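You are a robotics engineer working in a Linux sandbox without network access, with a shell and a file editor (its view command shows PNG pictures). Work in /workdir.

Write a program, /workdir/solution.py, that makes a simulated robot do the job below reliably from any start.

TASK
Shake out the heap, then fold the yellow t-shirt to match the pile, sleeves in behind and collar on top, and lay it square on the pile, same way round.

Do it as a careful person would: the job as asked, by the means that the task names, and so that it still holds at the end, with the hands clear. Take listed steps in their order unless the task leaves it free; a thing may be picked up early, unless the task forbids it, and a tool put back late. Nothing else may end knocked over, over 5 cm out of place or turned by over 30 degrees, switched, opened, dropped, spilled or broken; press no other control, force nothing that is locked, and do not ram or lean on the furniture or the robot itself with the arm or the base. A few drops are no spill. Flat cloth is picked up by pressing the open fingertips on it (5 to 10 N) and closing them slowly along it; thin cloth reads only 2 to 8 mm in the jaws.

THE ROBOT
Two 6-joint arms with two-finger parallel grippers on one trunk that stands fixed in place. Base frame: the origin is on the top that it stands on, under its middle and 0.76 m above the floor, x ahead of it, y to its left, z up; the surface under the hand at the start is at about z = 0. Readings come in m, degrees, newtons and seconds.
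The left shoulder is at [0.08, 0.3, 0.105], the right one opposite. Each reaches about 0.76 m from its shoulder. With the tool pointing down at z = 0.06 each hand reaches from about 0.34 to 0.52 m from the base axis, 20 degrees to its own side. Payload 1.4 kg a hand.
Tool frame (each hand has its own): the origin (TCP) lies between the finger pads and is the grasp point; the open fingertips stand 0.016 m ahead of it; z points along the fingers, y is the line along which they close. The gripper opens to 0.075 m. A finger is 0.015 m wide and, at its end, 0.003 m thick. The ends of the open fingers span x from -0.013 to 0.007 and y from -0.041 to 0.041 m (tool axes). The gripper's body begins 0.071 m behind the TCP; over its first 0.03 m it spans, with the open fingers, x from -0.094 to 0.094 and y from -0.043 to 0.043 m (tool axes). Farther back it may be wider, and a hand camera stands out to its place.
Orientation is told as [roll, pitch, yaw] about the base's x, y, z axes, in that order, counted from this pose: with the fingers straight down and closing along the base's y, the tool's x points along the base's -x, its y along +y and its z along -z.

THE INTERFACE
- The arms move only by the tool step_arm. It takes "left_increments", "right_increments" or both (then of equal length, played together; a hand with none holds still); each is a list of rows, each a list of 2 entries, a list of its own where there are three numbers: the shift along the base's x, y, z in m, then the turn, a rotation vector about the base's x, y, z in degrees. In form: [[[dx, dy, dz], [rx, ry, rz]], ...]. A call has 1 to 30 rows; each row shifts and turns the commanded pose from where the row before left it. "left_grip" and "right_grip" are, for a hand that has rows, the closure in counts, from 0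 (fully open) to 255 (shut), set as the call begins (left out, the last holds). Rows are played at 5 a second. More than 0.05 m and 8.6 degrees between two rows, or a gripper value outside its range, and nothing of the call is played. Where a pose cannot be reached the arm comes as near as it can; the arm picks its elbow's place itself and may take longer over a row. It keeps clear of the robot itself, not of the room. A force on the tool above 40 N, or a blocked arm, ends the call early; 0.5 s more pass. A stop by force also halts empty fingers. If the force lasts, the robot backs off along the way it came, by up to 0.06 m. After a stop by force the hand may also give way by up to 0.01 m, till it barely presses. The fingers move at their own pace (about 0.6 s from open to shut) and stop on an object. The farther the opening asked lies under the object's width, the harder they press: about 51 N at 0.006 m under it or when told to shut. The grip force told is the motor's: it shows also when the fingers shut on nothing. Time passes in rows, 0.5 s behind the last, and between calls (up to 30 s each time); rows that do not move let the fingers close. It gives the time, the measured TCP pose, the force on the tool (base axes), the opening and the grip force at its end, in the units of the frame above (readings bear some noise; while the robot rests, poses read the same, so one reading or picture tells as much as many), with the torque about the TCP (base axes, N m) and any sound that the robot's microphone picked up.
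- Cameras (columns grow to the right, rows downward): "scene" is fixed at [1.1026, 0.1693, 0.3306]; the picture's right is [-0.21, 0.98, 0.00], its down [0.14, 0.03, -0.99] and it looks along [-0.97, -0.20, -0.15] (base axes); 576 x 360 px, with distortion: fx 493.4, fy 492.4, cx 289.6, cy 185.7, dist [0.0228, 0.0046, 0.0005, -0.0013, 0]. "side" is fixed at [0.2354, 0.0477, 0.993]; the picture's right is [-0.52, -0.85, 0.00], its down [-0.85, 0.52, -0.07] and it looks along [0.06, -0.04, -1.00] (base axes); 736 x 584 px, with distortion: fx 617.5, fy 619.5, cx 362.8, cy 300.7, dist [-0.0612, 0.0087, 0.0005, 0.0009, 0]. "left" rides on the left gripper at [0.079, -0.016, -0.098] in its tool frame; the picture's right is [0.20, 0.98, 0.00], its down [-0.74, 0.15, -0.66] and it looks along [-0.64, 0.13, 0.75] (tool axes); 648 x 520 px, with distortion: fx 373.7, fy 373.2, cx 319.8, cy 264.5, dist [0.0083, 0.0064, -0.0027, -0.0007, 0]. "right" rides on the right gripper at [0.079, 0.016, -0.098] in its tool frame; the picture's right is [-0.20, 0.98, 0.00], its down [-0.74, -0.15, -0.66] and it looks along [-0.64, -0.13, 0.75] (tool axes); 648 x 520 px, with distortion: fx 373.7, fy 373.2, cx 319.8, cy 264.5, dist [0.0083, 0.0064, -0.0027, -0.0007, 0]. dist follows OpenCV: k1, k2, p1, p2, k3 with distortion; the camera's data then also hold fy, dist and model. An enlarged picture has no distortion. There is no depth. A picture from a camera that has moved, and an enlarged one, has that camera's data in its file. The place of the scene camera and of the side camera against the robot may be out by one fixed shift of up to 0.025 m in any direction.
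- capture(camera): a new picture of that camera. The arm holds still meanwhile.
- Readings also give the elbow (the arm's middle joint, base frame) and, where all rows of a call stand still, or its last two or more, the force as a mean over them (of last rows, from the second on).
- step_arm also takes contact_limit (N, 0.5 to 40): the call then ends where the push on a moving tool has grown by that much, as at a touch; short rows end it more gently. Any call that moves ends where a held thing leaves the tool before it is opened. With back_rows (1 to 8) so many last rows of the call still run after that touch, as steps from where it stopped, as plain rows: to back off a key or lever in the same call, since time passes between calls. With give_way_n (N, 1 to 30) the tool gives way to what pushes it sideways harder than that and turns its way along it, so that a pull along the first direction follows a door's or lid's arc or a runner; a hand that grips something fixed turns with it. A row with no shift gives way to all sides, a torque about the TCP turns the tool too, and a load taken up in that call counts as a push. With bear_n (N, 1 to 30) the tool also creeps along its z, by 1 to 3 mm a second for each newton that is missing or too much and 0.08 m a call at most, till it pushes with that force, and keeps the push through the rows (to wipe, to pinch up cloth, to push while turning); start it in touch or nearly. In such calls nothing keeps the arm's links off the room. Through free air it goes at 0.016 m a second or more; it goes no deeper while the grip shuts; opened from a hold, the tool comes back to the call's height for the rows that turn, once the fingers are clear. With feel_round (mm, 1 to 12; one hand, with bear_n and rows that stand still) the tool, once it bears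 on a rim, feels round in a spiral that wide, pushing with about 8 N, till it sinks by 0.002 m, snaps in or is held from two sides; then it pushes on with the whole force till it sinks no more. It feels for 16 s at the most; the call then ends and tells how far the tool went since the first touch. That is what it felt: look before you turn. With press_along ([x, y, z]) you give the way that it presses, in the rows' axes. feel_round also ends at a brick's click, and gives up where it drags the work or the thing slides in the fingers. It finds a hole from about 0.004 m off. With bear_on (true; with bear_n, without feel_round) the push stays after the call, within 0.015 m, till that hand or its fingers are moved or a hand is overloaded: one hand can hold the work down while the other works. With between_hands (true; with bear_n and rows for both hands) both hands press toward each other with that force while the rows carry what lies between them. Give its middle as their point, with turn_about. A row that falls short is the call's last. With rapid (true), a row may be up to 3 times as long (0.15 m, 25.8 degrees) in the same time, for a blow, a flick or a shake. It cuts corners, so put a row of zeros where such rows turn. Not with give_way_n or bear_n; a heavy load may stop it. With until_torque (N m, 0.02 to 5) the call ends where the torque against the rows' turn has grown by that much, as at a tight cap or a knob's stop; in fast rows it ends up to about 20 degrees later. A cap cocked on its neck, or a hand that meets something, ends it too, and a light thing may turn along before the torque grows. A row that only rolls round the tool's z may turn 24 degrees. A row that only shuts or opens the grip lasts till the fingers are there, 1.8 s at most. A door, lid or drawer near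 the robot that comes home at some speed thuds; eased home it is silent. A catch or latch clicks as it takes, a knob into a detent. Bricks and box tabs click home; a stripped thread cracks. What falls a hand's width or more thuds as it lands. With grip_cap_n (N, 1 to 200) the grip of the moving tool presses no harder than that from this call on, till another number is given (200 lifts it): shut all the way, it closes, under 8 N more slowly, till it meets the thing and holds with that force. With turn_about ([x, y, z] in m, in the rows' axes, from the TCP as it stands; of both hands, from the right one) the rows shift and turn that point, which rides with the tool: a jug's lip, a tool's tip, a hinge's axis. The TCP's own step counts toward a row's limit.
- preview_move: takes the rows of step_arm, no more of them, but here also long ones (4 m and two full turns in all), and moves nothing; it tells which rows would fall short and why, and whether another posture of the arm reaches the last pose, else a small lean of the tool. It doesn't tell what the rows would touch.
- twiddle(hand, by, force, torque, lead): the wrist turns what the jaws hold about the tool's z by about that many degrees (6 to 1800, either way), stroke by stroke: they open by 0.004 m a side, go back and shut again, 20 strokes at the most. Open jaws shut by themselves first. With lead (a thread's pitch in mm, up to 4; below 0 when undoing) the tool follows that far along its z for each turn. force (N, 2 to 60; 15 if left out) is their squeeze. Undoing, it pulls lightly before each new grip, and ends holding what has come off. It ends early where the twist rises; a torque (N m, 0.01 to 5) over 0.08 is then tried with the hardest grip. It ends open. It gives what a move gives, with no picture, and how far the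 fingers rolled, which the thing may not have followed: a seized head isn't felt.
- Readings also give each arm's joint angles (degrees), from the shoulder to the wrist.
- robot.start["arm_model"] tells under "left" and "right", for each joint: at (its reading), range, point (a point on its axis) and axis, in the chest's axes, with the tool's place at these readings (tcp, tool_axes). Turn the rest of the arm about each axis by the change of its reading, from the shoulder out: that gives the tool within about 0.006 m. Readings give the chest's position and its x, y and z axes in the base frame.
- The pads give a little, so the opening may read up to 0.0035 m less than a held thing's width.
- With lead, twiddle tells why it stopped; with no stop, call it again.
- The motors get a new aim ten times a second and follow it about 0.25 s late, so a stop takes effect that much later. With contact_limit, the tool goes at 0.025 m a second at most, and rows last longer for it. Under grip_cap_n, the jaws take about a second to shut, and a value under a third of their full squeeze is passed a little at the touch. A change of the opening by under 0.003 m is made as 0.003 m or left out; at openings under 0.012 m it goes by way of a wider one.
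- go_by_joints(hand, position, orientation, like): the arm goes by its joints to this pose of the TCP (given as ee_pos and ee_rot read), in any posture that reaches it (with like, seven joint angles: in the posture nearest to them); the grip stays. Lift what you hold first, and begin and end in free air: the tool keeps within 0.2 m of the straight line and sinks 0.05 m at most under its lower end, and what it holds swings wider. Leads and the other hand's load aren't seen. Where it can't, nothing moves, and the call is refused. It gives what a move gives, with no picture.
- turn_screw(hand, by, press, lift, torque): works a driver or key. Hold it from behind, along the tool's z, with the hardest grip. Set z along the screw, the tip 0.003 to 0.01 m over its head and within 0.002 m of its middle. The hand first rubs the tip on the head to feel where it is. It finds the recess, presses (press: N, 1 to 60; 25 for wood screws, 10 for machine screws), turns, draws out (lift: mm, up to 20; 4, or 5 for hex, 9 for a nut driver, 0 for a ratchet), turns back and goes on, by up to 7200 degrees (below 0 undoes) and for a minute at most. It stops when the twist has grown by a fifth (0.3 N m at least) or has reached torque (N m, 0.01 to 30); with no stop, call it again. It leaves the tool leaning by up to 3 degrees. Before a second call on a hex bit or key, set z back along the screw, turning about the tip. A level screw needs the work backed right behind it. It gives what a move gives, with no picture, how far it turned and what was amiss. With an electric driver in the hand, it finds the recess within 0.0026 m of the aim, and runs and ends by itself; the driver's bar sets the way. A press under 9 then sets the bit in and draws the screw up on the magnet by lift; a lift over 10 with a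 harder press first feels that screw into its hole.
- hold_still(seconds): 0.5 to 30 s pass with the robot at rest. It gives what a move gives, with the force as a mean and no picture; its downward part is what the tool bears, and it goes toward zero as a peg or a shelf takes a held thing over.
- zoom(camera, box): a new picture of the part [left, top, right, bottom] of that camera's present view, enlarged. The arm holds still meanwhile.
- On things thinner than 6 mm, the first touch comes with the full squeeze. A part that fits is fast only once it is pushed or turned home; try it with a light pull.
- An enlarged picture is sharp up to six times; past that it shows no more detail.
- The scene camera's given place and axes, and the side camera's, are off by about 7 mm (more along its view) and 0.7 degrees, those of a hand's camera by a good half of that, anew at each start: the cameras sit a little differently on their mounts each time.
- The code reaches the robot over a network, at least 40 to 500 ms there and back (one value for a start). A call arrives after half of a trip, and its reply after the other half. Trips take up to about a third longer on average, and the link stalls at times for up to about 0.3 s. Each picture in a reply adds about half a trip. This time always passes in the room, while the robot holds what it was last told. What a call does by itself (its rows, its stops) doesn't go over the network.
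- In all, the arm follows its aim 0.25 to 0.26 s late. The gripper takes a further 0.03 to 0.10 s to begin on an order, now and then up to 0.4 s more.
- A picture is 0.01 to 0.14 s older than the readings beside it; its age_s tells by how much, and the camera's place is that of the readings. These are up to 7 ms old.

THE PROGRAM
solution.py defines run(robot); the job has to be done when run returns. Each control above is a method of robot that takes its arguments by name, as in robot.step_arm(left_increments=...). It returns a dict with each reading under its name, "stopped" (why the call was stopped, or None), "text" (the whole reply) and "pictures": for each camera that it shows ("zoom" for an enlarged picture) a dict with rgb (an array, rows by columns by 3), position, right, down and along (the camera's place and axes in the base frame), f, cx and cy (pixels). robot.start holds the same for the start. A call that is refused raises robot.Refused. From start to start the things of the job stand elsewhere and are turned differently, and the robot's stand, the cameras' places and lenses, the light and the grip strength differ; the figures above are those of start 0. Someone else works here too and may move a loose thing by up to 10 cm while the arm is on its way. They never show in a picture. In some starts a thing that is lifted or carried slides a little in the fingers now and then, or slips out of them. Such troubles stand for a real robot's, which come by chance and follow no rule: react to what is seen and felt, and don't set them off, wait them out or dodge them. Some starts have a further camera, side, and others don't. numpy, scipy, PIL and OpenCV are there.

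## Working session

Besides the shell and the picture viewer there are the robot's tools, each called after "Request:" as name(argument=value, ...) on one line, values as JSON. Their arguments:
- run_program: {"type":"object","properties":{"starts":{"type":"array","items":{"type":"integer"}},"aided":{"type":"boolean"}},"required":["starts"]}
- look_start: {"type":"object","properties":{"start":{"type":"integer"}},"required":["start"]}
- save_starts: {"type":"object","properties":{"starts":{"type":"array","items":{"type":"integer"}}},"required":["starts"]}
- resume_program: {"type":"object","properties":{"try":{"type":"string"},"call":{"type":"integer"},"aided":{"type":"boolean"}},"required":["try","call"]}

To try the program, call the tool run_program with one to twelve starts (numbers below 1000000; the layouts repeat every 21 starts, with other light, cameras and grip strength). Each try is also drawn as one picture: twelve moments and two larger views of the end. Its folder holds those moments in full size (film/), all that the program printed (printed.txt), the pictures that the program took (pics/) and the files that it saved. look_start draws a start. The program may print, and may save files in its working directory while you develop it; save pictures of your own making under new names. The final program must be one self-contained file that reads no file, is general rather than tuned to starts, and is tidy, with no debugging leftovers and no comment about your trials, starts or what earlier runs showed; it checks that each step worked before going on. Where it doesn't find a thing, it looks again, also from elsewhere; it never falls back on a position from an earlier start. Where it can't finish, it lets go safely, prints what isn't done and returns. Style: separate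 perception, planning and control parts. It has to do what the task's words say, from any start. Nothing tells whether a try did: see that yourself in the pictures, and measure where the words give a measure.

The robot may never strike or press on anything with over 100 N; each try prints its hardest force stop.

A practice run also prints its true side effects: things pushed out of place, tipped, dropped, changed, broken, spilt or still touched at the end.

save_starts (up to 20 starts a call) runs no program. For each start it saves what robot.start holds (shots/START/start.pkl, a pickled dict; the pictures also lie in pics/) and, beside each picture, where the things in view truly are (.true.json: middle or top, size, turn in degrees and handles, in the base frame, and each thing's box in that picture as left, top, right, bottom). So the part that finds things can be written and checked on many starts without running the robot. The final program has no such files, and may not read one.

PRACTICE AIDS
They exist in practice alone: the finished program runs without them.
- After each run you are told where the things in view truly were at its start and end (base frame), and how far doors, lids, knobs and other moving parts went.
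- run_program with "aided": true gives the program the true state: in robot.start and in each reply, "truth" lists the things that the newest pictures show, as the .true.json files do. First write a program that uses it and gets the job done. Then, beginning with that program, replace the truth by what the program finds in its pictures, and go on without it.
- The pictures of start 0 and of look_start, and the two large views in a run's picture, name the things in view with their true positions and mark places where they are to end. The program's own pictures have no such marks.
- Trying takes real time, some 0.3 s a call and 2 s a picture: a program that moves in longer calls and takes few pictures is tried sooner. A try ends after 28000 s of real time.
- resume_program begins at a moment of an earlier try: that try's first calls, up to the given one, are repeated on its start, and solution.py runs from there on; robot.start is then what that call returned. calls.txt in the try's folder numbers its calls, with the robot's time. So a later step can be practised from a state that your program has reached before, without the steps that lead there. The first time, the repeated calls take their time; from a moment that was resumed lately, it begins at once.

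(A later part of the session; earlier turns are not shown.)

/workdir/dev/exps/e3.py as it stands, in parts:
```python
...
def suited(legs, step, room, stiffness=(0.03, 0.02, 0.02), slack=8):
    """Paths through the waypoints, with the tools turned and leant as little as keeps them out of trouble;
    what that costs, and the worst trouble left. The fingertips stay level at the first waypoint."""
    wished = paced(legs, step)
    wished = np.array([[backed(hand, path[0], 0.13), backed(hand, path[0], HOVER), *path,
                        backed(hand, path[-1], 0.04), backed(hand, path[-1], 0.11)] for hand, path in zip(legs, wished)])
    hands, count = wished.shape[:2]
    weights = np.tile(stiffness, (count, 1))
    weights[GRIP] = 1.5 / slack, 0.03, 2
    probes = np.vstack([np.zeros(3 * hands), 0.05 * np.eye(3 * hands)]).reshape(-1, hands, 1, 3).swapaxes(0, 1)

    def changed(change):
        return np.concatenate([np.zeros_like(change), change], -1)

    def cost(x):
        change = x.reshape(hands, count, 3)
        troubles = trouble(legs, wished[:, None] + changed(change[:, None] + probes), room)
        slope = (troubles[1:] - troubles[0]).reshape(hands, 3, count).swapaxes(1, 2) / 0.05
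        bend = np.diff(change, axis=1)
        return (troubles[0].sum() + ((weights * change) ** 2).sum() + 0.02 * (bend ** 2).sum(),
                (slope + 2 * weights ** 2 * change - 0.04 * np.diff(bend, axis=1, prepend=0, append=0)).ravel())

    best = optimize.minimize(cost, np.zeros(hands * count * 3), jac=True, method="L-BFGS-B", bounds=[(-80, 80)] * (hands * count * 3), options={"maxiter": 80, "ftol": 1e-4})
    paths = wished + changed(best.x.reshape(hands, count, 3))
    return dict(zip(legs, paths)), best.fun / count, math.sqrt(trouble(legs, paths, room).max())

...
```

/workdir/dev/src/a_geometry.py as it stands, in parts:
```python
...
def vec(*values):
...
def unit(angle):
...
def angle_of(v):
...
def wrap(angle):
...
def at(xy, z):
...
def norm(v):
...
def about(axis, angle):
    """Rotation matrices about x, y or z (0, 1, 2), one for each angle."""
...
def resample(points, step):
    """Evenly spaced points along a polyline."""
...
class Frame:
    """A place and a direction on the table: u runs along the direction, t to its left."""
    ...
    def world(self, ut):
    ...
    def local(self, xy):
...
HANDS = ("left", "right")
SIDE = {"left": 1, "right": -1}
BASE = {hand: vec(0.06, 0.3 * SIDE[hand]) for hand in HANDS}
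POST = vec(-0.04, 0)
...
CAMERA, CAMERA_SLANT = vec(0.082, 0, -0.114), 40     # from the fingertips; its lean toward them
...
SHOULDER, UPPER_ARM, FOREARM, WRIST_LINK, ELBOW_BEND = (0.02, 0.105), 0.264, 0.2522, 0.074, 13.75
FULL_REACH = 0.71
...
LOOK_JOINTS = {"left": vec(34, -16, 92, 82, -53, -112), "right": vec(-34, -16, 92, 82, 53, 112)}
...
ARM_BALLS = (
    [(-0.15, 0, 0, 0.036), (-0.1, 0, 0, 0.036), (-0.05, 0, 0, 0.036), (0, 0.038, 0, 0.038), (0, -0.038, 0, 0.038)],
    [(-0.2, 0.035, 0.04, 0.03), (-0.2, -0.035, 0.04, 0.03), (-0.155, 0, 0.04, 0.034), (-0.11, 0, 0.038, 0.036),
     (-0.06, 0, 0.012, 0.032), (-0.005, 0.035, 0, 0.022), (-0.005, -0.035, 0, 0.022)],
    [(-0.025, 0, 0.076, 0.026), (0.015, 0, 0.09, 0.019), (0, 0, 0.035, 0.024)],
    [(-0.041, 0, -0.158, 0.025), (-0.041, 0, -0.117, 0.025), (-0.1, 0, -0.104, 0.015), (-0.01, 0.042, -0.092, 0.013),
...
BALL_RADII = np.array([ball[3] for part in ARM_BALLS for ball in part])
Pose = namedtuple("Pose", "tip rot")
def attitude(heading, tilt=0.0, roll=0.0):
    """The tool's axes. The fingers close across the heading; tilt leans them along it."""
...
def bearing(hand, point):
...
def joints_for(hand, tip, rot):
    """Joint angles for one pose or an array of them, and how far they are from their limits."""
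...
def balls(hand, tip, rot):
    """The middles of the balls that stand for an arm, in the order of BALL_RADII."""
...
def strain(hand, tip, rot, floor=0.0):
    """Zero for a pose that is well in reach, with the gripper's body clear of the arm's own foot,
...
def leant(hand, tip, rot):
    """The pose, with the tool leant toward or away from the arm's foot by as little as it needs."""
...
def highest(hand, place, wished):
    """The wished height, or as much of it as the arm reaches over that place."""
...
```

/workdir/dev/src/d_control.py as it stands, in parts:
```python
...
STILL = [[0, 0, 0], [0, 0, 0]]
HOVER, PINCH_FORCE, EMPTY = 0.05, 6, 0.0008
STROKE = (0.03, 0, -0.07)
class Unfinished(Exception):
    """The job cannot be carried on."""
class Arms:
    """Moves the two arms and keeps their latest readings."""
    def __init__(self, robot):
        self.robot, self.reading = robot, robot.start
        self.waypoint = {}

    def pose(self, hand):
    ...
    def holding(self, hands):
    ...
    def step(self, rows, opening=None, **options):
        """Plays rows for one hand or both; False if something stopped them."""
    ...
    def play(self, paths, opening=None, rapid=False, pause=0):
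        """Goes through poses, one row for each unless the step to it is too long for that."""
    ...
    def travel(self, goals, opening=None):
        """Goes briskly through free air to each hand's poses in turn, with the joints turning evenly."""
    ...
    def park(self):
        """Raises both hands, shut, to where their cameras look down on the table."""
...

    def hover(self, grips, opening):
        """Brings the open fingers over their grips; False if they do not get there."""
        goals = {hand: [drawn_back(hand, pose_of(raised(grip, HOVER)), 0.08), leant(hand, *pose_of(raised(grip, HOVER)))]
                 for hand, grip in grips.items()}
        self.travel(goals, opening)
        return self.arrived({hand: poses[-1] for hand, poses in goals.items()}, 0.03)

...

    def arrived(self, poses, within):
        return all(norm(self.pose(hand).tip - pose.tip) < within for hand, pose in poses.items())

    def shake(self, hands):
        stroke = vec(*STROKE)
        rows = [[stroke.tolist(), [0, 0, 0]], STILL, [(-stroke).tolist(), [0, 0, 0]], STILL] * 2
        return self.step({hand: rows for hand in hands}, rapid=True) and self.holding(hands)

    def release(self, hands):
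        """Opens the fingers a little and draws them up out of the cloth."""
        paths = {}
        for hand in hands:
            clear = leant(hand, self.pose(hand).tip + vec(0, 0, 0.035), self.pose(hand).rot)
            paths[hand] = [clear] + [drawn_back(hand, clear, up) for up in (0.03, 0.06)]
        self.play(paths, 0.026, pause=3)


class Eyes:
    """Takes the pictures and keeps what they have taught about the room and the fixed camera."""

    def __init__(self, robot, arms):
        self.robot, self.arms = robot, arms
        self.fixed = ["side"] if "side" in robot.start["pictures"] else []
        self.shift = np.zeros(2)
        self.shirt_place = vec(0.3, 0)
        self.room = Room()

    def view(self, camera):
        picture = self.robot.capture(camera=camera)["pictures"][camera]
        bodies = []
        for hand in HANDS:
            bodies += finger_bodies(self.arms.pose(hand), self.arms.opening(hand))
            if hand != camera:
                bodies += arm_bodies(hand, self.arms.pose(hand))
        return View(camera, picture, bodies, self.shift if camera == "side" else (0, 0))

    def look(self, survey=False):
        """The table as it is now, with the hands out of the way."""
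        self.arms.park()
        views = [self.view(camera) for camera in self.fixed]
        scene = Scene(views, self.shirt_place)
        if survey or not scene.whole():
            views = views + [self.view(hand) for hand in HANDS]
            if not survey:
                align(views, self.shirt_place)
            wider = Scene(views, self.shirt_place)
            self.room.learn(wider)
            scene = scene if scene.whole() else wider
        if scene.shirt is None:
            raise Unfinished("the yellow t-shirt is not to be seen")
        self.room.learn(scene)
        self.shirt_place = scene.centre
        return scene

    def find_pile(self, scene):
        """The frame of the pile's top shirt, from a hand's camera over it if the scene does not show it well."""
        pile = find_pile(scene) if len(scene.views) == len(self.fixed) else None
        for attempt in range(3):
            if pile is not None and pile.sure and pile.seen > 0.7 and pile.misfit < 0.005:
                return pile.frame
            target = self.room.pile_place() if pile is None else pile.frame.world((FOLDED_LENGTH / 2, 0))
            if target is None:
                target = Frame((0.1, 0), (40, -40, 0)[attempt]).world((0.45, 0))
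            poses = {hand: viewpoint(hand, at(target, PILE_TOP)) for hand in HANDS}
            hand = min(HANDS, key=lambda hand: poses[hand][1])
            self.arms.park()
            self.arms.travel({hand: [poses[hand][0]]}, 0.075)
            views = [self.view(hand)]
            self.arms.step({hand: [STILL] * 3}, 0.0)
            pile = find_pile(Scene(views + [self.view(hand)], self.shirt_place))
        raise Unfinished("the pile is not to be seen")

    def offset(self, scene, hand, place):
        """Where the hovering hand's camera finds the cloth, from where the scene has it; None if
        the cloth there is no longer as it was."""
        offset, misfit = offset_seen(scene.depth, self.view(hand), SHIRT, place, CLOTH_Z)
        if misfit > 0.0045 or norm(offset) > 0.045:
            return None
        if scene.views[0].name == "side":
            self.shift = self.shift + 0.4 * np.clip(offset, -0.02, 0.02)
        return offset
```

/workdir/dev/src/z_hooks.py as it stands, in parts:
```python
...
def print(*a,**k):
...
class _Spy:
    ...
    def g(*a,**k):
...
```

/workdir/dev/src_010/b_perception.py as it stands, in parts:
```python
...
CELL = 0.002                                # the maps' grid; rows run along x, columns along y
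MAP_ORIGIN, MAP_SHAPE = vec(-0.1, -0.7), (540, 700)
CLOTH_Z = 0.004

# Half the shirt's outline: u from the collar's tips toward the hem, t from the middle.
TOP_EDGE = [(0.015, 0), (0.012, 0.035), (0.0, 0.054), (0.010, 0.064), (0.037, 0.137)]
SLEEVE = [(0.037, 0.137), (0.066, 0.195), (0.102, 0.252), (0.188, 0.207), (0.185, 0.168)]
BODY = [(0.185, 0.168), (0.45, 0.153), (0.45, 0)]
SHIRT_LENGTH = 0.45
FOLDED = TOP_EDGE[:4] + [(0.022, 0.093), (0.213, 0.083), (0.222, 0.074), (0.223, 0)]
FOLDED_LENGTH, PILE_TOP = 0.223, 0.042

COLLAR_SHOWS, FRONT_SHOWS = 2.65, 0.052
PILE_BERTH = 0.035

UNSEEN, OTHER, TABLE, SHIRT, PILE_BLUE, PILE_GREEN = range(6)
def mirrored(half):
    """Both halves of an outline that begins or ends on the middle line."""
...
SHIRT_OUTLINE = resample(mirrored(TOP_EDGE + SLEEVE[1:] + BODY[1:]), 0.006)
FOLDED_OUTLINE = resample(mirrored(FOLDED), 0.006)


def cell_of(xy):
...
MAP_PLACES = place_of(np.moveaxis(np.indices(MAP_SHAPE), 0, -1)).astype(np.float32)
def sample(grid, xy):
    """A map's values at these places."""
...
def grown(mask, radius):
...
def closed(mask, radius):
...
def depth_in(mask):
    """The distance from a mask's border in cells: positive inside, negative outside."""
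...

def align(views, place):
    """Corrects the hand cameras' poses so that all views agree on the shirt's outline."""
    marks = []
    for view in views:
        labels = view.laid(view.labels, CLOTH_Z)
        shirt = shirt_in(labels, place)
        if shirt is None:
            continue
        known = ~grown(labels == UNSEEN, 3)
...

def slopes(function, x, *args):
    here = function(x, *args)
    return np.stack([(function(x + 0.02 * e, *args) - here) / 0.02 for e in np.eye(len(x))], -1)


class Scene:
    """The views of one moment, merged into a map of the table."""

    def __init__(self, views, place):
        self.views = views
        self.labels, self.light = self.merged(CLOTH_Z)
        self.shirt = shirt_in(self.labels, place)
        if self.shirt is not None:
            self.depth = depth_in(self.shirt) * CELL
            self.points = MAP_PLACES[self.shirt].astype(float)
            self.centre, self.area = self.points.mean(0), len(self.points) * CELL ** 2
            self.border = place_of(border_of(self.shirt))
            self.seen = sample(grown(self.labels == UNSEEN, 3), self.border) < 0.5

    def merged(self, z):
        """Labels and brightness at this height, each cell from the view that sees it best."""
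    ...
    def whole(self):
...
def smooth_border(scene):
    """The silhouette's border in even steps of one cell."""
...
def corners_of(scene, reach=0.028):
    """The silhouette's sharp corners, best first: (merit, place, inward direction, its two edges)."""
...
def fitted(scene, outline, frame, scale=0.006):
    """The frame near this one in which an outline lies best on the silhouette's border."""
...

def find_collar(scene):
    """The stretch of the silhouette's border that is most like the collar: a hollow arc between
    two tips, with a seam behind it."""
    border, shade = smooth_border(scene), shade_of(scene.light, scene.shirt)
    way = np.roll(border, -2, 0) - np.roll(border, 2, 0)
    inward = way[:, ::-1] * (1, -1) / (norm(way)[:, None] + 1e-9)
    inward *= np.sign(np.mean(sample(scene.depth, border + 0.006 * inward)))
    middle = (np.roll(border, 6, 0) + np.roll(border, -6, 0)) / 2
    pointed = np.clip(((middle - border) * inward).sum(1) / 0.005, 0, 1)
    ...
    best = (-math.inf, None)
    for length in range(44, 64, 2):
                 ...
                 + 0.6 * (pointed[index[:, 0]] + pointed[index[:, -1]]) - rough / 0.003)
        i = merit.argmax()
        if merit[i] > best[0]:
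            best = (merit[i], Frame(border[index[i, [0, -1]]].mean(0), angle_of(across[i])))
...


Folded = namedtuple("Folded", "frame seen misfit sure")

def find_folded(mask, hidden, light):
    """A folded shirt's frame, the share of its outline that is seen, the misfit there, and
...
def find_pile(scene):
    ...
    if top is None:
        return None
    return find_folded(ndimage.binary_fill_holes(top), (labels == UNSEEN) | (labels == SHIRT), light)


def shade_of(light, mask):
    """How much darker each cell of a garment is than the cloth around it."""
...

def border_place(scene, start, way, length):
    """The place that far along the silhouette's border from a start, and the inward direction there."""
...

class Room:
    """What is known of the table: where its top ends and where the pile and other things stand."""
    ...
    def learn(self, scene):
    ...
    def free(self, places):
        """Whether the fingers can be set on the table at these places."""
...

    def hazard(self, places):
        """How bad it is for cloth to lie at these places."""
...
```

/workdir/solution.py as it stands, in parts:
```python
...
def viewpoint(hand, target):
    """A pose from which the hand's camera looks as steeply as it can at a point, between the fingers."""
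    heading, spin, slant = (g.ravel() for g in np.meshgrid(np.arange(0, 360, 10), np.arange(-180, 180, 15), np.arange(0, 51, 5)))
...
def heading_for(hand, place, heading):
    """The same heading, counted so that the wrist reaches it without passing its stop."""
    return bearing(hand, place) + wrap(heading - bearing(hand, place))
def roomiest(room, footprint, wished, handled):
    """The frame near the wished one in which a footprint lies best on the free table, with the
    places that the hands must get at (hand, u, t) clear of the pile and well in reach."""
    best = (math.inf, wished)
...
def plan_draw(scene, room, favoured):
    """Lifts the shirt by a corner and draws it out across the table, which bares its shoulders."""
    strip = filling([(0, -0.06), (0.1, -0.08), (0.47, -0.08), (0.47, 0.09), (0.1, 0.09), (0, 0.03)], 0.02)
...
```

Request:
save_starts(starts=[1000,2345,40404,77777,123456,500001,654321,999999])

```text
shots/1000: start.pkl, pics/000_scene.true.json, pics/000_right.true.json, pics/000_left.true.json, pics/000_side.true.json
shots/2345: start.pkl, pics/000_scene.true.json, pics/000_right.true.json, pics/000_left.true.json, pics/000_side.true.json
shots/40404: start.pkl, pics/000_scene.true.json, pics/000_right.true.json, pics/000_left.true.json, pics/000_side.true.json
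shots/77777: start.pkl, pics/000_scene.true.json, pics/000_right.true.json, pics/000_left.true.json, pics/000_side.true.json
shots/123456: start.pkl, pics/000_scene.true.json, pics/000_right.true.json, pics/000_left.true.json, pics/000_side.true.json
shots/500001: start.pkl, pics/000_scene.true.json, pics/000_right.true.json, pics/000_left.true.json, pics/000_side.true.json
shots/654321: start.pkl, pics/000_scene.true.json, pics/000_right.true.json, pics/000_left.true.json, pics/000_side.true.json
shots/999999: start.pkl, pics/000_scene.true.json, pics/000_right.true.json, pics/000_left.true.json, pics/000_side.true.json
```

```bash
cd /workdir/dev; head -8 ../runs/010_start9/log.txt | cut -c1-200; for d in ../runs/0*; do if [ -f $d/log.txt ] && ! grep -q "pic side" $d/log.txt; then echo -n "$d "; fi; done; ls ../runs/010_start9/pics | head -8
```

```text
variant {'SHOULDER_RUN': 0.098, 'HALF_FOLD': 'hem1', 'MAX_T': 205, 'END_TILT': -6, 'FOLD_OPENING': 0.026, 'FOLD_INSET': 0.012} /workdir/runs/010_start9
[1] park    t=2.4 w=4 |l8 [0.356,0.296,0.34] [-8,56,130] F[2,0,0] g0.0 |r8 [0.356,-0.296,0.339] [8,56,-130] F[1,4,-1] g0.0  
[2] pic side
[3] pic left
[4] pic right
    LOOK 4 views 1 area 0.0260 centre [0.234, 0.047] shift [0.0, 0.0] TRUTH c [0.233, 0.053, 0.033] top 0.116 open 0.19 neck [0.294, 0.0, 0.003]
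    find_collar [([0.305,0.063],-174.4),1.4576,0.0225]
    roomiest ([0.32,-0.295],90.0)
../runs/005_start0 ../runs/005_start17 ../runs/005_start19 ../runs/005_start2 ../runs/005_start20 ../runs/005_start4 ../runs/005_start5 ../runs/005_start6 ../runs/006_start10 ../runs/006_start15 ../runs/006_start19 ../runs/006_start2 ../runs/006_start4 ../runs/006_start5 ../runs/006_start6 ../runs/006_start9 ../runs/007_start0 ../runs/007_start1 ../runs/007_start11 ../runs/007_start13 ../runs/007_start14 ../runs/007_start17 ../runs/007_start2 ../runs/007_start4 ../runs/007_start8 ../runs/007_start9 ../runs/013_start2 ../runs/013_start4 ../runs/013_start5 ../runs/013_start6 ../runs/015_start2 ../runs/015_start4 000_left.json
000_left.png
000_right.json
000_right.png
000_scene.json
000_scene.png
000_side.json
000_side.png
```

```bash
cd /workdir/dev; sed -i "s/^EXP=.*/EXP='side'/" exps/e5.py; python3 build.py exps/e3.py exps/e4.py exps/e5.py
```

```text
(no output)
```

Request:
resume_program(try="016_start2", call=98, aided=true)

```text
start 2: the program ran to its end; ended at 191 s after 16 calls; force stops 0; side effects: none; picture: runs/020_start2/film.png
truly, at the start (base frame, m): yellow t-shirt middle [0.205, 0.066, 0.033], its own corners (two of the hem, then the upper outer ends) [[0.131, 0.049, 0.002], [0.182, 0.064, 0.001], [0.257, -0.027, 0.001], [0.139, 0.129, 0.001]], the middle of its top edge [0.284, 0.045, 0.003], 19% lying open; folded blue t-shirt middle [0.339, 0.272, 0.031], turned -100.0 degrees; folded green t-shirt middle [0.336, 0.259, 0.01], turned -102.0 degrees; glass middle [0.635, 0.228, 0.045], turned -174.0 degrees; water carafe middle [0.66, 0.378, 0.105], turned 180.0 degrees; orange middle [0.57, 0.563, 0.038], turned -177.0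 degrees; fruit bowl middle [0.605, 0.553, 0.036], turned -180.0 degrees; apple middle [0.642, 0.554, 0.037], turned -179.0 degrees
truly, at the end (base frame, m): yellow t-shirt middle [0.329, 0.256, 0.054], its own corners (two of the hem, then the upper outer ends) [[0.264, 0.325, 0.047], [0.24, 0.213, 0.049], [0.282, 0.259, 0.046], [0.287, 0.28, 0.047]], the middle of its top edge [0.227, 0.288, 0.038], 28% lying open; folded blue t-shirt middle [0.343, 0.285, 0.031], turned -103.0 degrees; folded green t-shirt middle [0.336, 0.261, 0.01], turned -103.0 degrees; water carafe middle [0.66, 0.378, 0.105], turned 180.0 degrees; glass middle [0.635, 0.228, 0.045], turned -174.0 degrees
```

```bash
cd /workdir/dev; grep -E "best_move|carry|END" ../runs/019_start2/log.txt | cut -c1-330 ; python3 v3.py 530 019:-6
```

```text
grep: ../runs/019_start2/log.txt: No such file or directory
Traceback (most recent call last):
  File "/workdir/dev/v3.py", line 6, in <module>
    r,ns=a.split(':'); d=glob.glob('../runs/%s*'%r)[0]
                         ~~~~~~~~~~~~~~~~~~~~~~~~~~^^^
IndexError: list index out of range
```

View /workdir/dev/out/m.png

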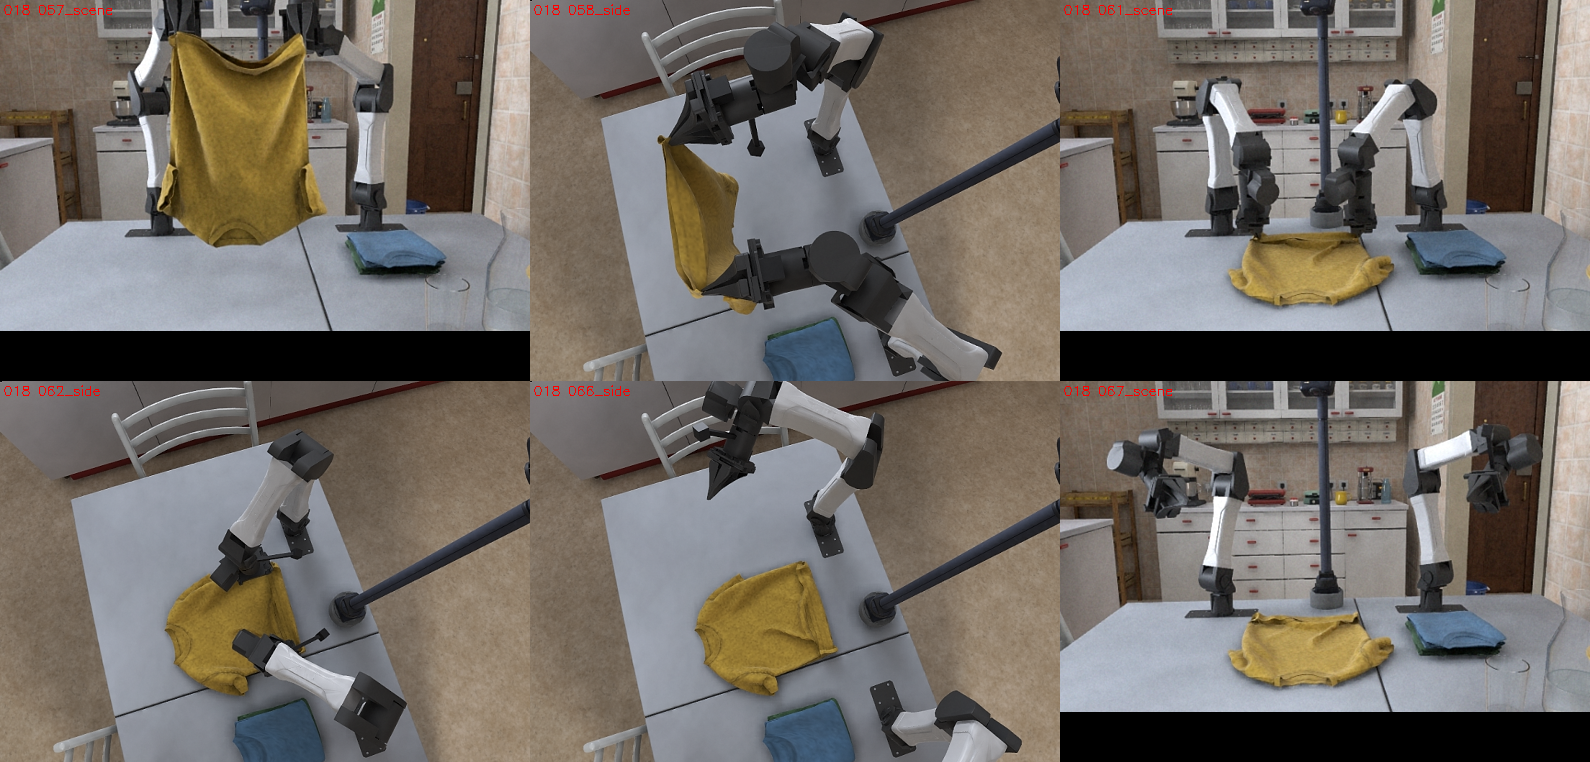

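```bash
cd /workdir/dev; grep -E "best_move|carry|END" ../runs/020_start2/log.txt | cut -c1-330 ; python3 v3.py 400 020:-6
```

```text
    best_move 0.0531 0.1656 {'left': [[0.3, 0.04, 0.0, 0.01, 0.85, -0.01], [0.35, 0.35, 0.17, 1.7, 13.23, -21.13], [0.35, 0.35, 0.06, -0.92, 8.43, -23.53]]}
[7] carry   t=182.7 w=59 |l8 [0.315,0.143,0.098] [-28,0,-5] F[-2,-2,-3] g0.0048  
[10] carry   t=185.5 w=86 |l9 [0.345,0.348,0.065] [-25,-8,-1] F[1,-1,2] g0.0048  
END {'yellow t-shirt': {'name': 'yellow t-shirt', 'centre': [0.329, 0.256, 0.054], 'corners': [[0.401, 0.15, 0.065], [0.402, 0.34, 0.07], [0.268, 0.392, 0.045], [0.214, 0.178, 0.034]], 'top_z': 0.087, 'own_corners': [[0.264, 0.325, 0.047], [0.24, 0.213, 0.049], [0.282, 0.259, 0.046], [0.287, 0.28, 0.047]], 'lies_open': 0.28, 'ne
(576, 1600, 3)
```

View /workdir/dev/out/m.png

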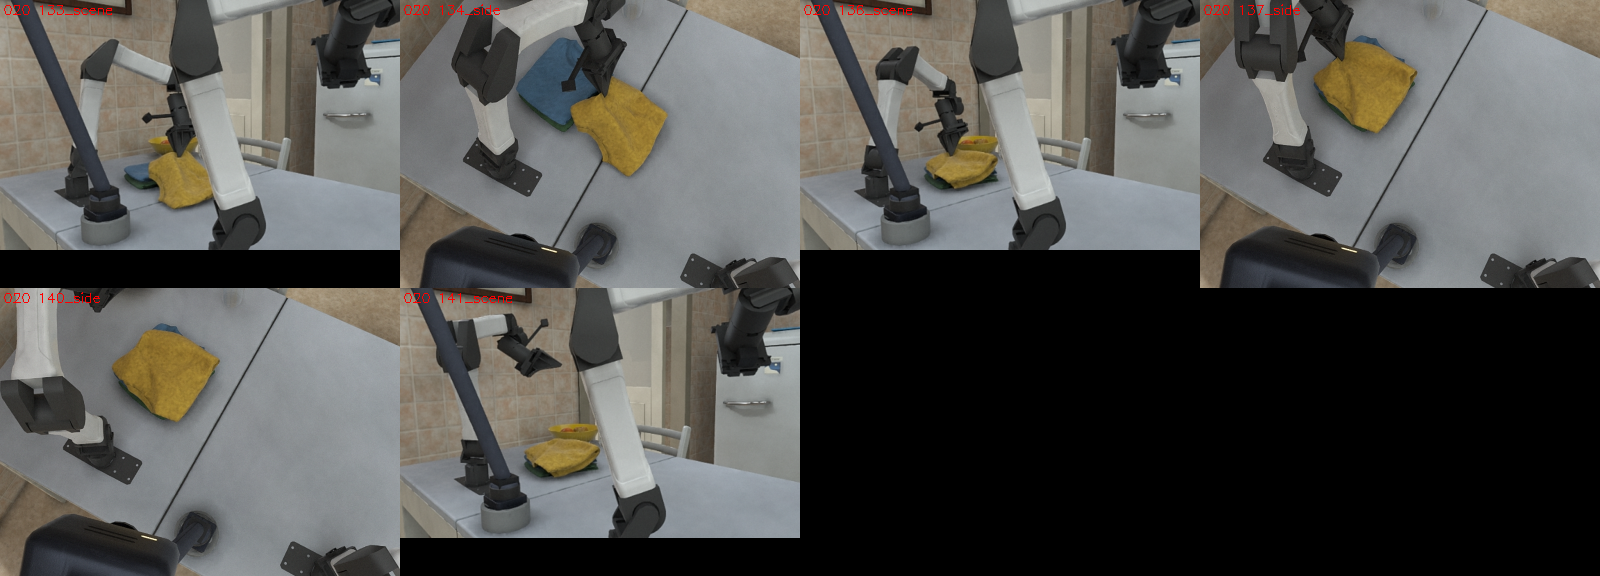

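```bash
cd /workdir/dev; rm -rf src_020; cp -r src src_020; python3 - <<'EOF'
import re
p='src/b_perception.py'; s=open(p).read()
s=s.replace('''CLOTH_Z = 0.004
''','''CLOTH_Z, STRIP_Z, FOLDED_Z = 0.004, 0.009, 0.013     # how high the cloth's edges lie, fold by fold
''')
s=s.replace('''SHIRT_LENGTH = 0.45
''','''SHIRT_LENGTH, HEM_HALF = BODY[1]
''')
s=s.replace('''FOLDED_OUTLINE = resample(mirrored(FOLDED), 0.006)
''','''FOLDED_OUTLINE = resample(mirrored(FOLDED), 0.006)
HEM_OUTLINE = (SHIRT_LENGTH, 0) - SHIRT_OUTLINE[SHIRT_OUTLINE[:, 0] > 0.34]
''')
s=s.replace('''def align(views, place):''','''def align(views, place, z):''')
a,b=s.index('def align('),s.index('def slopes(')
s=s[:a]+s[a:b].replace('CLOTH_Z','z')+s[b:]
s=s.replace('''    def __init__(self, views, place):
        self.views = views
        self.labels, self.light = self.merged(CLOTH_Z)''','''    def __init__(self, views, place, z=CLOTH_Z):
        self.views, self.z = views, z
        self.labels, self.light = self.merged(z)''')
# collar near an expected place
s=s.replace('''def find_collar(scene):
    """The stretch of the silhouette's border that is most like the collar: a hollow arc between
    two tips, with a seam behind it."""
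    border, shade = smooth_border(scene), shade_of(scene.light, scene.shirt)
    way = np.roll(border, -2, 0) - np.roll(border, 2, 0)
    inward = way[:, ::-1] * (1, -1) / (norm(way)[:, None] + 1e-9)
    inward *= np.sign(np.mean(sample(scene.depth, border + 0.006 * inward)))
''','''def inward_along(scene, border):
    """For each place of the silhouette's border, the direction into the cloth."""
    onward = np.roll(border, -2, 0) - np.roll(border, 2, 0)
    inward = onward[:, ::-1] * (1, -1) / (norm(onward)[:, None] + 1e-9)
    return inward * np.sign(np.mean(sample(scene.depth, border + 0.006 * inward)))


def find_collar(scene, expected=None):
    """The stretch of the silhouette's border that is most like the collar: a hollow arc between
    two tips, with a seam behind it. Less will do where it is expected."""
    border, shade = smooth_border(scene), shade_of(scene.light, scene.shirt)
    inward = inward_along(scene, border)
''')
s=s.replace('''        i = merit.argmax()
        if merit[i] > best[0]:''','''        if expected is not None:
            merit += np.clip(2 - norm(border[index[:, length // 2]] - expected) / 0.04, 0, 1)
        i = merit.argmax()
        if merit[i] > best[0]:''')
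s=s.replace('''Folded = namedtuple("Folded", "frame seen misfit sure")''','''Hem = namedtuple("Hem", "frame misfit")


def find_hem(scene):
    """The stretch of the border that is most like the hem: long and straight between square corners.
    Its frame looks toward the collar."""
    border, span = smooth_border(scene), round(0.22 / CELL)
    inward = inward_along(scene, border)
    stretches = border[(np.arange(len(border))[:, None] + np.arange(span + 1)) % len(border)]
    crooked = norm(stretches - np.linspace(stretches[:, 0], stretches[:, -1], span + 1, axis=1)).mean(1)
    hems = []
    for i in sorted(range(0, len(border), 20), key=lambda i: crooked[i])[:10]:
        into = np.roll(inward, -i, 0)[:span].sum(0)
        frame = fitted(scene, HEM_OUTLINE, Frame(stretches[i].mean(0), angle_of(into)), 0.012)
        hems.append(Hem(frame, np.minimum(np.abs(sample(scene.depth, frame.world(HEM_OUTLINE))), 0.03).mean()))
    return min(hems, key=lambda hem: hem.misfit)


Folded = namedtuple("Folded", "frame seen misfit sure")''')
a,b=s.index('def border_place('),s.index('class Room:')
s=s[:a]+'''def border_place(scene, start, toward, length):
    """The place that far along the silhouette's border from a start."""
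    border = smooth_border(scene)
    i = norm(border - start).argmin()
    sense = 1 if (border[(i + 8) % len(border)] - border[i - 8]) @ toward > 0 else -1
    return border[(i + sense * round(length / CELL)) % len(border)]


def inward_at(scene, place):
    """The direction in which one gets deepest into the silhouette from a place."""
    ways = np.array([unit(angle) for angle in range(0, 360, 15)])
    return ways[sample(scene.depth, place + 0.015 * ways).argmax()]


def filling(outline, step=0.01):
    """Points that fill an outline evenly."""
    outline = np.asarray(outline, np.float32)
    grid = np.stack(np.meshgrid(*(np.arange(lo + step / 2, hi, step)
                                  for lo, hi in zip(outline.min(0), outline.max(0)))), -1).reshape(-1, 2)
    return grid[[cv2.pointPolygonTest(outline, tuple(map(float, p)), False) > 0 for p in grid]]


def strip_half(u):
    """Half the width that the shirt is to have once its sides are folded in."""
    return np.interp(u, (0, SHIRT_LENGTH), STRIP_HALF)


def extent(points, frame, side, stations):
    """How far points reach to one side of a frame's middle line, at stations along it."""
    u, t = frame.local(points).T
    return np.array([(side * t[np.abs(u - station) < 0.005]).max(initial=0) for station in stations])


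def line_through(x, y):
    """The slope and the offset of the line that suits most of the points."""
    i, j = np.triu_indices(len(x), len(x) // 3)
    slope = np.median((y[j] - y[i]) / (x[j] - x[i]))
    return vec(slope, np.median(y - slope * x))


Laid = namedtuple("Laid", "frame length folded wide narrow whole")


def find_laid(scene, collar):
    """The shirt as it lies at full length: its frame and length; the sides that are folded in; for each
    side the most by which it is wider and narrower than its fold would be; and the share of the body
    that is there. None if it lies too short for that."""
    frame = Frame(collar.frame.origin, angle_of(scene.centre - collar.frame.origin))
    for _ in range(3):
        u, t = frame.local(scene.points).T
        length = min(u[np.abs(t - lane) < 0.012].max(initial=0) for lane in (-0.06, 0, 0.06))
        if length < 0.36:
            return None
        stations = np.arange(0.04, length - 0.015, 0.01)
        edges = {side: extent(scene.points, frame, side, stations) for side in (1, -1)}
        folded = [side for side in edges if np.median(edges[side]) < 0.12]
        if folded:
            slope, aside = np.mean([side * line_through(stations, edges[side] - strip_half(stations))
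                                    for side in folded], 0)
            aside += (len(folded) == 1) * np.clip(frame.local(collar.frame.origin)[1] - aside, -0.005, 0.005)
        else:
            slope, aside = np.median(((edges[1] - edges[-1]) / 2 / stations)[stations > 0.25]), 0
        frame = Frame(frame.world((0, aside)), frame.angle + math.degrees(slope))
    excess = {side: extent(scene.points, frame, side, stations) - strip_half(stations) for side in edges}
    u, t = BODY_FILLING.T
    body = BODY_FILLING[(u < length) & np.all([side * t < 0.07 for side in folded] + [u > 0], 0)]
    return Laid(frame, length, folded, {side: over.max() for side, over in excess.items()},
                {side: -over.min() for side, over in excess.items()},
                np.mean(sample(scene.depth, frame.world(body)) > -0.004))


BODY_FILLING = filling(mirrored(TOP_EDGE[:4] + [(0.03, 0.1), (0.2, 0.145), (SHIRT_LENGTH, 0.135), (SHIRT_LENGTH, 0)]))
Package = namedtuple("Package", "frame length width misfit sure")


def find_package(scene):
    """The folded shirt: a frame at its middle that looks toward the crease, its size, how far its
    outline is from that of the pile's shirts, and whether its neckline shows."""
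    folded = find_folded(scene.shirt, scene.labels == UNSEEN, scene.light)
    low, high = np.percentile(folded.frame.local(scene.border), (3, 97), axis=0)
    return Package(Frame(folded.frame.world((low + high) / 2), folded.frame.angle), *(high - low),
                   folded.misfit, folded.sure)


def offset_seen(scene, view, place):
    """How far a close view shows the cloth near a place from where the scene has it, and the misfit left."""
    half, search, band = 60, 25, 0.008
    labels = view.laid(view.labels, scene.z)
    near = np.clip(depth_in(closed(labels == SHIRT, 2)) * CELL, -band, band)
    spread = 0.03 + 0.5 * max(sample(scene.depth, place[None])[0], 0)
    weight = (~grown(labels == UNSEEN, 4) * np.where(np.abs(near) < band, 1, 0.1)
              * np.exp(-0.5 * (norm(MAP_PLACES - place) / spread) ** 2))
    row, column = np.round(cell_of(place)).astype(int)

    def window(grid, size):
        return cv2.getRectSubPix(grid.astype(np.float32), (2 * size + 1,) * 2, (float(column), float(row)))

    weight = window(weight, half)
    cost = cv2.matchTemplate(window(np.clip(scene.depth, -band, band), half + search), window(near, half),
                             cv2.TM_SQDIFF, mask=np.sqrt(weight)) / (weight.sum() + 1e-6)
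    offsets = (search - np.moveaxis(np.indices(cost.shape), 0, -1)) * CELL
    best = np.unravel_index((cost + 4e-6 * np.log1p((norm(offsets) / 0.012) ** 2)).argmin(), cost.shape)
    return offsets[best], math.sqrt(max(cost[best], 0))


'''+s[b:]
s=s.replace('''COLLAR_SHOWS, FRONT_SHOWS = 2.65, 0.052
''','''STRIP_HALF = 0.089, 0.084                   # at the collar and at the hem

COLLAR_SHOWS, FRONT_SHOWS, HEM_SHOWS = 2.65, 0.052, 0.008
''')
s=s.replace('''    return find_folded(ndimage.binary_fill_holes(top), (labels == UNSEEN) | (labels == SHIRT), light)''','''    return find_folded(ndimage.binary_fill_holes(top), (labels == UNSEEN) | (labels == SHIRT), light)''')
open(p,'w').write(s)
EOF
cat > src/c_planning.py <<'EOF'


# ======================================================================================
# Planning
# ======================================================================================
# A waypoint is (x, y, z, heading, tilt, roll) of the fingertips. A leg is one hand's waypoints from
# its grip to where it lets go; a path is a leg in small steps, with two more before it and after it.

# One pinch with one or both hands and what follows it. shake: the cloth is shaken at the paths' top;
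# rides: the paths belong to the cloth, and go along if it is found a little off; z: where its edges end.
Move = namedtuple("Move", "paths opening shake rides z")

GRIP, RELEASE = 2, -3                       # where a path takes the cloth and where it lets go
HOVER, ARM_GAP, FEASIBLE = 0.05, 0.03, 9
LAY_X = 0.15
SHOULDER_RUN = 0.09
HEM_TURN, HEM_SLACK, END_TILT = 0, -0.004, -15
TUCK_LIFT, HALF_LIFT, HALF_BACK, HALF_TRAVEL, HALF_SLACK, CREASE = 0.17, 0.225, 0.16, 0.04, -0.003, 0.218
DRAG_LIFT, DRAG_LEAN, TRAIL = 0.09, 25, 0.065


def way(xy, z, heading, tilt=0.0, roll=0.0):
    return vec(xy[0], xy[1], z, heading, tilt, roll)


def pointing(xy, z, toward, lean, heading):
    """The waypoint of a tool with this heading that is then leant toward a direction."""
    rot = about(2, toward) @ about(1, -lean) @ about(2, heading - toward)
    yaw, pitch, roll = Rotation.from_matrix(rot).as_euler("ZYX", degrees=True)
    return way(xy, z, heading + wrap(yaw - heading), -pitch, roll)


def pose_of(waypoint):
    return Pose(waypoint[:3], attitude(*waypoint[3:]))


def raised(waypoint, by):
    return waypoint + vec(0, 0, by, 0, 0, 0)


def backed(hand, waypoint, up):
    """The waypoint raised, and moved away from the arm's foot if it is close to it."""
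    out = max(up - HOVER, 0) * np.clip((0.26 - norm(waypoint[:2] - BASE[hand])) / 0.1, 0, 1)
    return waypoint + way(out * unit(bearing(hand, waypoint)), up, 0)


def heading_for(hand, place, heading):
    """The same heading, counted so that the wrist reaches it without passing its stop."""
    return bearing(hand, place) + wrap(heading - bearing(hand, place))


def level_grip(hand, place, heading, slack, z=0.0):
    """The waypoint that sets both fingertips on a place with about this heading, and its cost."""
    turn, tilt = np.meshgrid(np.arange(-slack, slack + 1, 5), np.arange(-40, 41, 2))
    heading = heading_for(hand, place, heading) + turn
    rot = attitude(heading, tilt)
    cost = (np.abs(tilt) + 1.2 * np.abs(turn) + 0.1 * np.abs(heading - bearing(hand, place))
            + 25 * sum(strain(hand, at(place, z + up), rot) for up in (0, 0.03)))
    best = np.unravel_index(cost.argmin(), cost.shape)
    return way(place, z, heading[best], tilt[best]), cost[best]


def paced(legs, step):
    """The hands' legs, filled in so that no step is longer than this or turns by much."""
    legs = np.array(list(legs.values()))
    paths = [legs[:, 0]]
    for start, end in zip(legs.swapaxes(0, 1), legs.swapaxes(0, 1)[1:]):
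        count = math.ceil(max(norm((end - start)[:, :3]).max() / step, norm((end - start)[:, 3:]).max() / 8, 0.1))
        paths += list(np.linspace(start, end, count + 1)[1:])
    return np.stack(paths, 1)


def trouble(hands, paths, room):
    """For each moment of the hands' paths, how badly the arms are strained, or in each other's or the pile's way."""
    total, arms = 0, []
    for hand, path in zip(hands, paths):
        tip, rot = path[..., :3], attitude(*np.moveaxis(path[..., 3:], -1, 0))
        arms.append(balls(hand, tip, rot))
        stretched = np.interp(tip[..., 2], (0.02, 0.08), (44, 28)) - joints_for(hand, tip, rot)[0][..., 2]
        gripper, radii = arms[-1][..., -len(ARM_BALLS[-1]):, :], BALL_RADII[-len(ARM_BALLS[-1]):]
        on_pile = np.minimum(0.015 - sample(room.pile, gripper[..., :2]), PILE_TOP - gripper[..., 2]) + radii
        total = (total + strain(hand, tip, rot) ** 2 + np.maximum(stretched / 2, 0) ** 2
                 + (np.maximum(200 * on_pile, 0) ** 2).sum(-1))
    if len(arms) == 2:
        gaps = norm(arms[0][..., None, :] - arms[1][..., None, :, :]) - BALL_RADII[:, None] - BALL_RADII
        total = total + (np.maximum(300 * (ARM_GAP - gaps), 0) ** 2
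                         + np.maximum(60 * (2 * ARM_GAP - gaps), 0) ** 2).sum((-1, -2))
    return total


def suited(legs, step, room, slack=8):
    """Paths along the legs, with the tools turned and leant as little as keeps them out of trouble, and
    what that costs. The fingertips stay level at the grip, and turn there by about the slack at most."""
    wished = np.array([[backed(hand, path[0], 0.13), backed(hand, path[0], HOVER), *path,
                        backed(hand, path[-1], 0.04), backed(hand, path[-1], 0.11)]
                       for hand, path in zip(legs, paced(legs, step))])
    hands, count = wished.shape[:2]
    weights = np.tile((0.03, 0.02, 0.02), (count, 1))
    weights[GRIP] = 1.5 / slack, 0.03, 2
    probes = np.vstack([np.zeros(3 * hands), 0.05 * np.eye(3 * hands)]).reshape(-1, hands, 1, 3).swapaxes(0, 1)

    def changed(turns):
        return np.concatenate([np.zeros_like(turns), turns], -1)

    def cost(x):
        turns = x.reshape(hands, count, 3)
        troubles = trouble(legs, wished[:, None] + changed(turns[:, None] + probes), room)
        slope = (troubles[1:] - troubles[0]).reshape(hands, 3, count).swapaxes(1, 2) / 0.05
        bend = np.diff(turns, axis=1)
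        return (troubles[0].sum() + ((weights * turns) ** 2).sum() + 0.02 * (bend ** 2).sum(),
                (slope + 2 * weights ** 2 * turns - 0.04 * np.diff(bend, axis=1, prepend=0, append=0)).ravel())

    size = hands * count * 3
    best = optimize.minimize(cost, np.zeros(size), jac=True, method="L-BFGS-B", bounds=[(-80, 80)] * size,
                             options={"maxiter": 80, "ftol": 1e-4})
    paths = wished + changed(best.x.reshape(hands, count, 3))
    return dict(zip(legs, paths)), best.fun / count + math.sqrt(trouble(legs, paths, room).max())


def best_paths(options, step, room, slack=8):
    """The paths for the best of some (cost, legs), or None if the arms can follow none of them."""
    best = (math.inf, None)
    for cost, legs in sorted(options, key=lambda option: option[0]):
        if cost < best[0]:
            paths, effort = suited(legs, step, room, slack)
            if effort < FEASIBLE and cost + effort < best[0]:
                best = (cost + effort, paths)
    return best[1]


def viewpoint(hand, target):
    """A pose from which the hand's camera looks as steeply as it can at a point, between the fingers."""
    heading, spin, slant = (g.ravel() for g in np.meshgrid(np.arange(0, 360, 10), np.arange(-180, 180, 15),
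                                                           np.arange(0, 51, 5)))
    rots = about(2, heading) @ about(1, -slant) @ about(2, spin) @ attitude(0, -CAMERA_SLANT)
    sight = rots @ about(1, -CAMERA_SLANT) @ vec(0, 0, 1)
    tips = target - 0.43 * sight - rots @ CAMERA
    q = joints_for(hand, tips, rots)[0]
    cost = (slant + 25 * strain(hand, tips, rots, 0.2) + 0.05 * np.abs(q - LOOK_JOINTS[hand]).sum(1)
            + 1000 * np.maximum(0.22 - tips[:, 2], 0))
    return Pose(tips[cost.argmin()], rots[cost.argmin()]), cost.min()


def awkward(hand, places, farthest=0.56):
    """How badly a hand gets at places on the table: too near its foot or the post, or too far."""
    reach = norm(places - BASE[hand])
    return ((np.maximum(0.2 - reach, 0) / 0.02) ** 2 + (np.maximum(reach - farthest, 0) / 0.06) ** 2
            + (np.maximum(0.18 - norm(places - POST), 0) / 0.02) ** 2)


def roomiest(room, footprint, wished, handled):
    """The frame near the wished one in which a footprint lies best on the free table, with the
    places that the hands must get at (hand, u, t) clear of the pile and well in reach."""
    best = (math.inf, wished)
    shifts = np.stack(np.meshgrid(np.arange(-0.06, 0.061, 0.01), np.arange(-0.16, 0.161, 0.01)), -1).reshape(-1, 2)
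    for turn in range(-30, 31, 3):
        frame = Frame(wished.origin, wished.angle + turn)
        cost = 10 * room.hazard(frame.world(footprint) + shifts[:, None]).mean(1)
        cost += (turn / 45) ** 2 + ((shifts / (0.08, 0.2)) ** 2).sum(1)
        for hand, *place in handled:
            places = frame.world(place) + shifts
            cost += awkward(hand, places) + room.cramped(places)
        if cost.min() < best[0]:
            best = (cost.min(), Frame(frame.origin + shifts[cost.argmin()], frame.angle))
    return best[1]


def bite(scene, place, heading, opening):
    """The place nearest to this one where both open fingertips stand on the cloth."""
    places = place + (np.moveaxis(np.indices((61, 61)), 0, -1).reshape(-1, 2) - 30) * CELL
    depth = np.minimum(*(sample(scene.depth, places + side * opening / 2 * unit(heading + 90)) for side in (1, -1)))
    return places[(norm(places - place) + 5 * np.maximum(0.01 - depth, 0)).argmin()]


def plan_draw(scene, room, favoured):
    """Lifts the shirt by a corner and draws it out across the table, which bares its shoulders."""
    strip = filling([(0, -0.06), (0.1, -0.08), (0.47, -0.08), (0.47, 0.09), (0.1, 0.09), (0, 0.03)], 0.02)
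    lay = roomiest(room, strip, Frame((0.32, -0.235), 90), [("right", 0, 0), ("right", 0.1, 0.06), ("left", 0.37, 0.06)])
    middle, top, near, end = lay.world([(0.3, 0), (0.46, 0), (0.05, 0), (0, 0)])
    options = []
    for corner in corners_of(scene):
        along, across = sorted(corner.edges, key=lambda e: abs(wrap(e - angle_of(scene.centre - corner.place))))
        place = corner.place + 0.015 * unit(along) + 0.022 * unit(across)
        if not room.free(place[None])[0]:
            continue
        for hand, turn in (("right", 0), ("left", 180)):
            grip, cost = level_grip(hand, place, along + turn, 40)
            heading = heading_for(hand, end, lay.angle + turn)
            leg = [grip, raised(grip, 0.025), way((place + middle) / 2, 0.3, (grip[3] + heading) / 2)]
            leg += [pointing(xy, highest(hand, xy, z), bearing(hand, xy), 84, heading) for xy, z in ((middle, 0.55), (top, 0.5))]
            leg += [way(near, 0.07, heading), way(end, 0.015, heading)]
            merit = corner.merit + (place - scene.centre) @ favoured - cost / 150 - 0.2 * (hand == "left")
            options.append((-10 * merit, {hand: leg}))
    paths = best_paths(options, 0.049, room, 20)
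    return paths and Move(paths, 0.04, False, False, CLOTH_Z)


def shoulder_edges(scene, collar):
    """A place on each shoulder's edge."""
    return [border_place(scene, collar.frame.world((0, side * 0.05)), side * collar.frame.axes[1], SHOULDER_RUN)
            for side in (1, -1)]


def end_edges(scene, room):
    """Places near the two ends of the shirt's near edge, where its sleeves lie once it is drawn out."""
    border = scene.border[room.free(scene.border)]
    return [border_place(scene, border[(border @ (-0.7, side)).argmax()], vec(-0.5, -side), 0.035) for side in (1, -1)]


def hem_edges(hem):
    return list(hem.frame.world([(0, HEM_HALF), (0, -HEM_HALF)]))


def plan_shake(scene, room, edges, by_hem=False):
    """Lifts the shirt by two places of its top edge or its hem, shakes it out and draws it onto the
    table toward the robot. None if the hands cannot both get at those places."""
    edges = sorted(edges, key=lambda edge: -edge[1])
    across = angle_of(edges[0] - edges[1]) - 90
    opening, turn, slack = (0.034, HEM_TURN, HEM_SLACK) if by_hem else (0.04, 0, 0.01)
    grips = {}
    for hand, edge in zip(HANDS, edges):
        heading = level_grip(hand, edge, across - SIDE[hand] * turn, 60)[0][3]
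        grips[hand] = level_grip(hand, bite(scene, edge, heading, opening), heading, 10)[0]
    half = (norm(grips["left"][:2] - grips["right"][:2]) - slack) / 2
    if half < 0.098 or not room.free([grip[:2] for grip in grips.values()]).all():
        return None
    if by_hem:
        depth, footprint, later = 0.012, (SHIRT_LENGTH, 0) - BODY_FILLING[::3] * (1, 1.2), (0.4, 0.085)
    else:
        depth = 0.014 + np.interp(half, *np.array(TOP_EDGE + SLEEVE[1:3]).T[::-1])
        footprint, later = BODY_FILLING[::3] * (1, 1.2), (0.42, 0.13)
    handled = [(hand, u, SIDE[hand] * t) for hand in HANDS for u, t in ((depth, half), later)]
    lay = roomiest(room, footprint, Frame((LAY_X, 0), 0), handled)
    hanging = SHIRT_LENGTH - depth + 0.025

    def station(choose, radius):
        return min(np.arange(0.1, 0.65, 0.005), key=lambda u: abs(
            choose(norm(lay.world((u, SIDE[hand] * half)) - BASE[hand]) for hand in HANDS) - radius))

    aloft = station(min, 0.37)
    far = station(max, SHOULDER[0] + math.sqrt((FULL_REACH - 0.015) ** 2 - (hanging - SHOULDER[1]) ** 2))
    stations = ((aloft - 0.03, 0.25, 35), (aloft, 0.5, 84), (far, hanging, 84), (depth + 0.13, 0.13, 6),
                (depth + 0.025, 0.065, END_TILT), (depth, 0.014, END_TILT))
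    legs = {hand: [grip, raised(grip, 0.025)]
            + [pointing(lay.world((u, SIDE[hand] * half)), z, lay.angle, lean if lean > 10 or turn < 40 else 15, lay.angle - SIDE[hand] * turn)
               for u, z, lean in stations] for hand, grip in grips.items()}
    paths = best_paths([(0, legs)], 0.047, room, 20)
    return paths and Move(paths, opening, True, False, CLOTH_Z)


def plan_tuck(scene, room, laid, sides):
    """Takes the shirt on the line of one side's fold, lifts it till that side hangs, and lays it down
    again with the side behind the body. Gives the move and where the collar will be, or None."""
    frame, heading = laid.frame, wrap(2 * laid.frame.angle) / 2
    ends = vec(0.045, laid.length - 0.028)
    lines = strip_half(ends) - 0.006

    def cost(side, onward):
        later = ([(u, -side * t) for u, t in zip(ends, lines)] if len(sides) > 1 else []) + [(CREASE, 0.075), (CREASE, -0.075)]
        now = frame.world(np.c_[ends, side * lines])
        return (3 * room.cramped(now).sum() + room.cramped(now + side * onward * frame.axes[1]).sum()
                + room.cramped(frame.world(later + vec(0, side * onward))).sum() + (onward / 0.04) ** 2)

    for side, onward in sorted(itertools.product(sides, (0.008, 0.03, 0.05, 0.07)), key=lambda choice: cost(*choice))[:3]:
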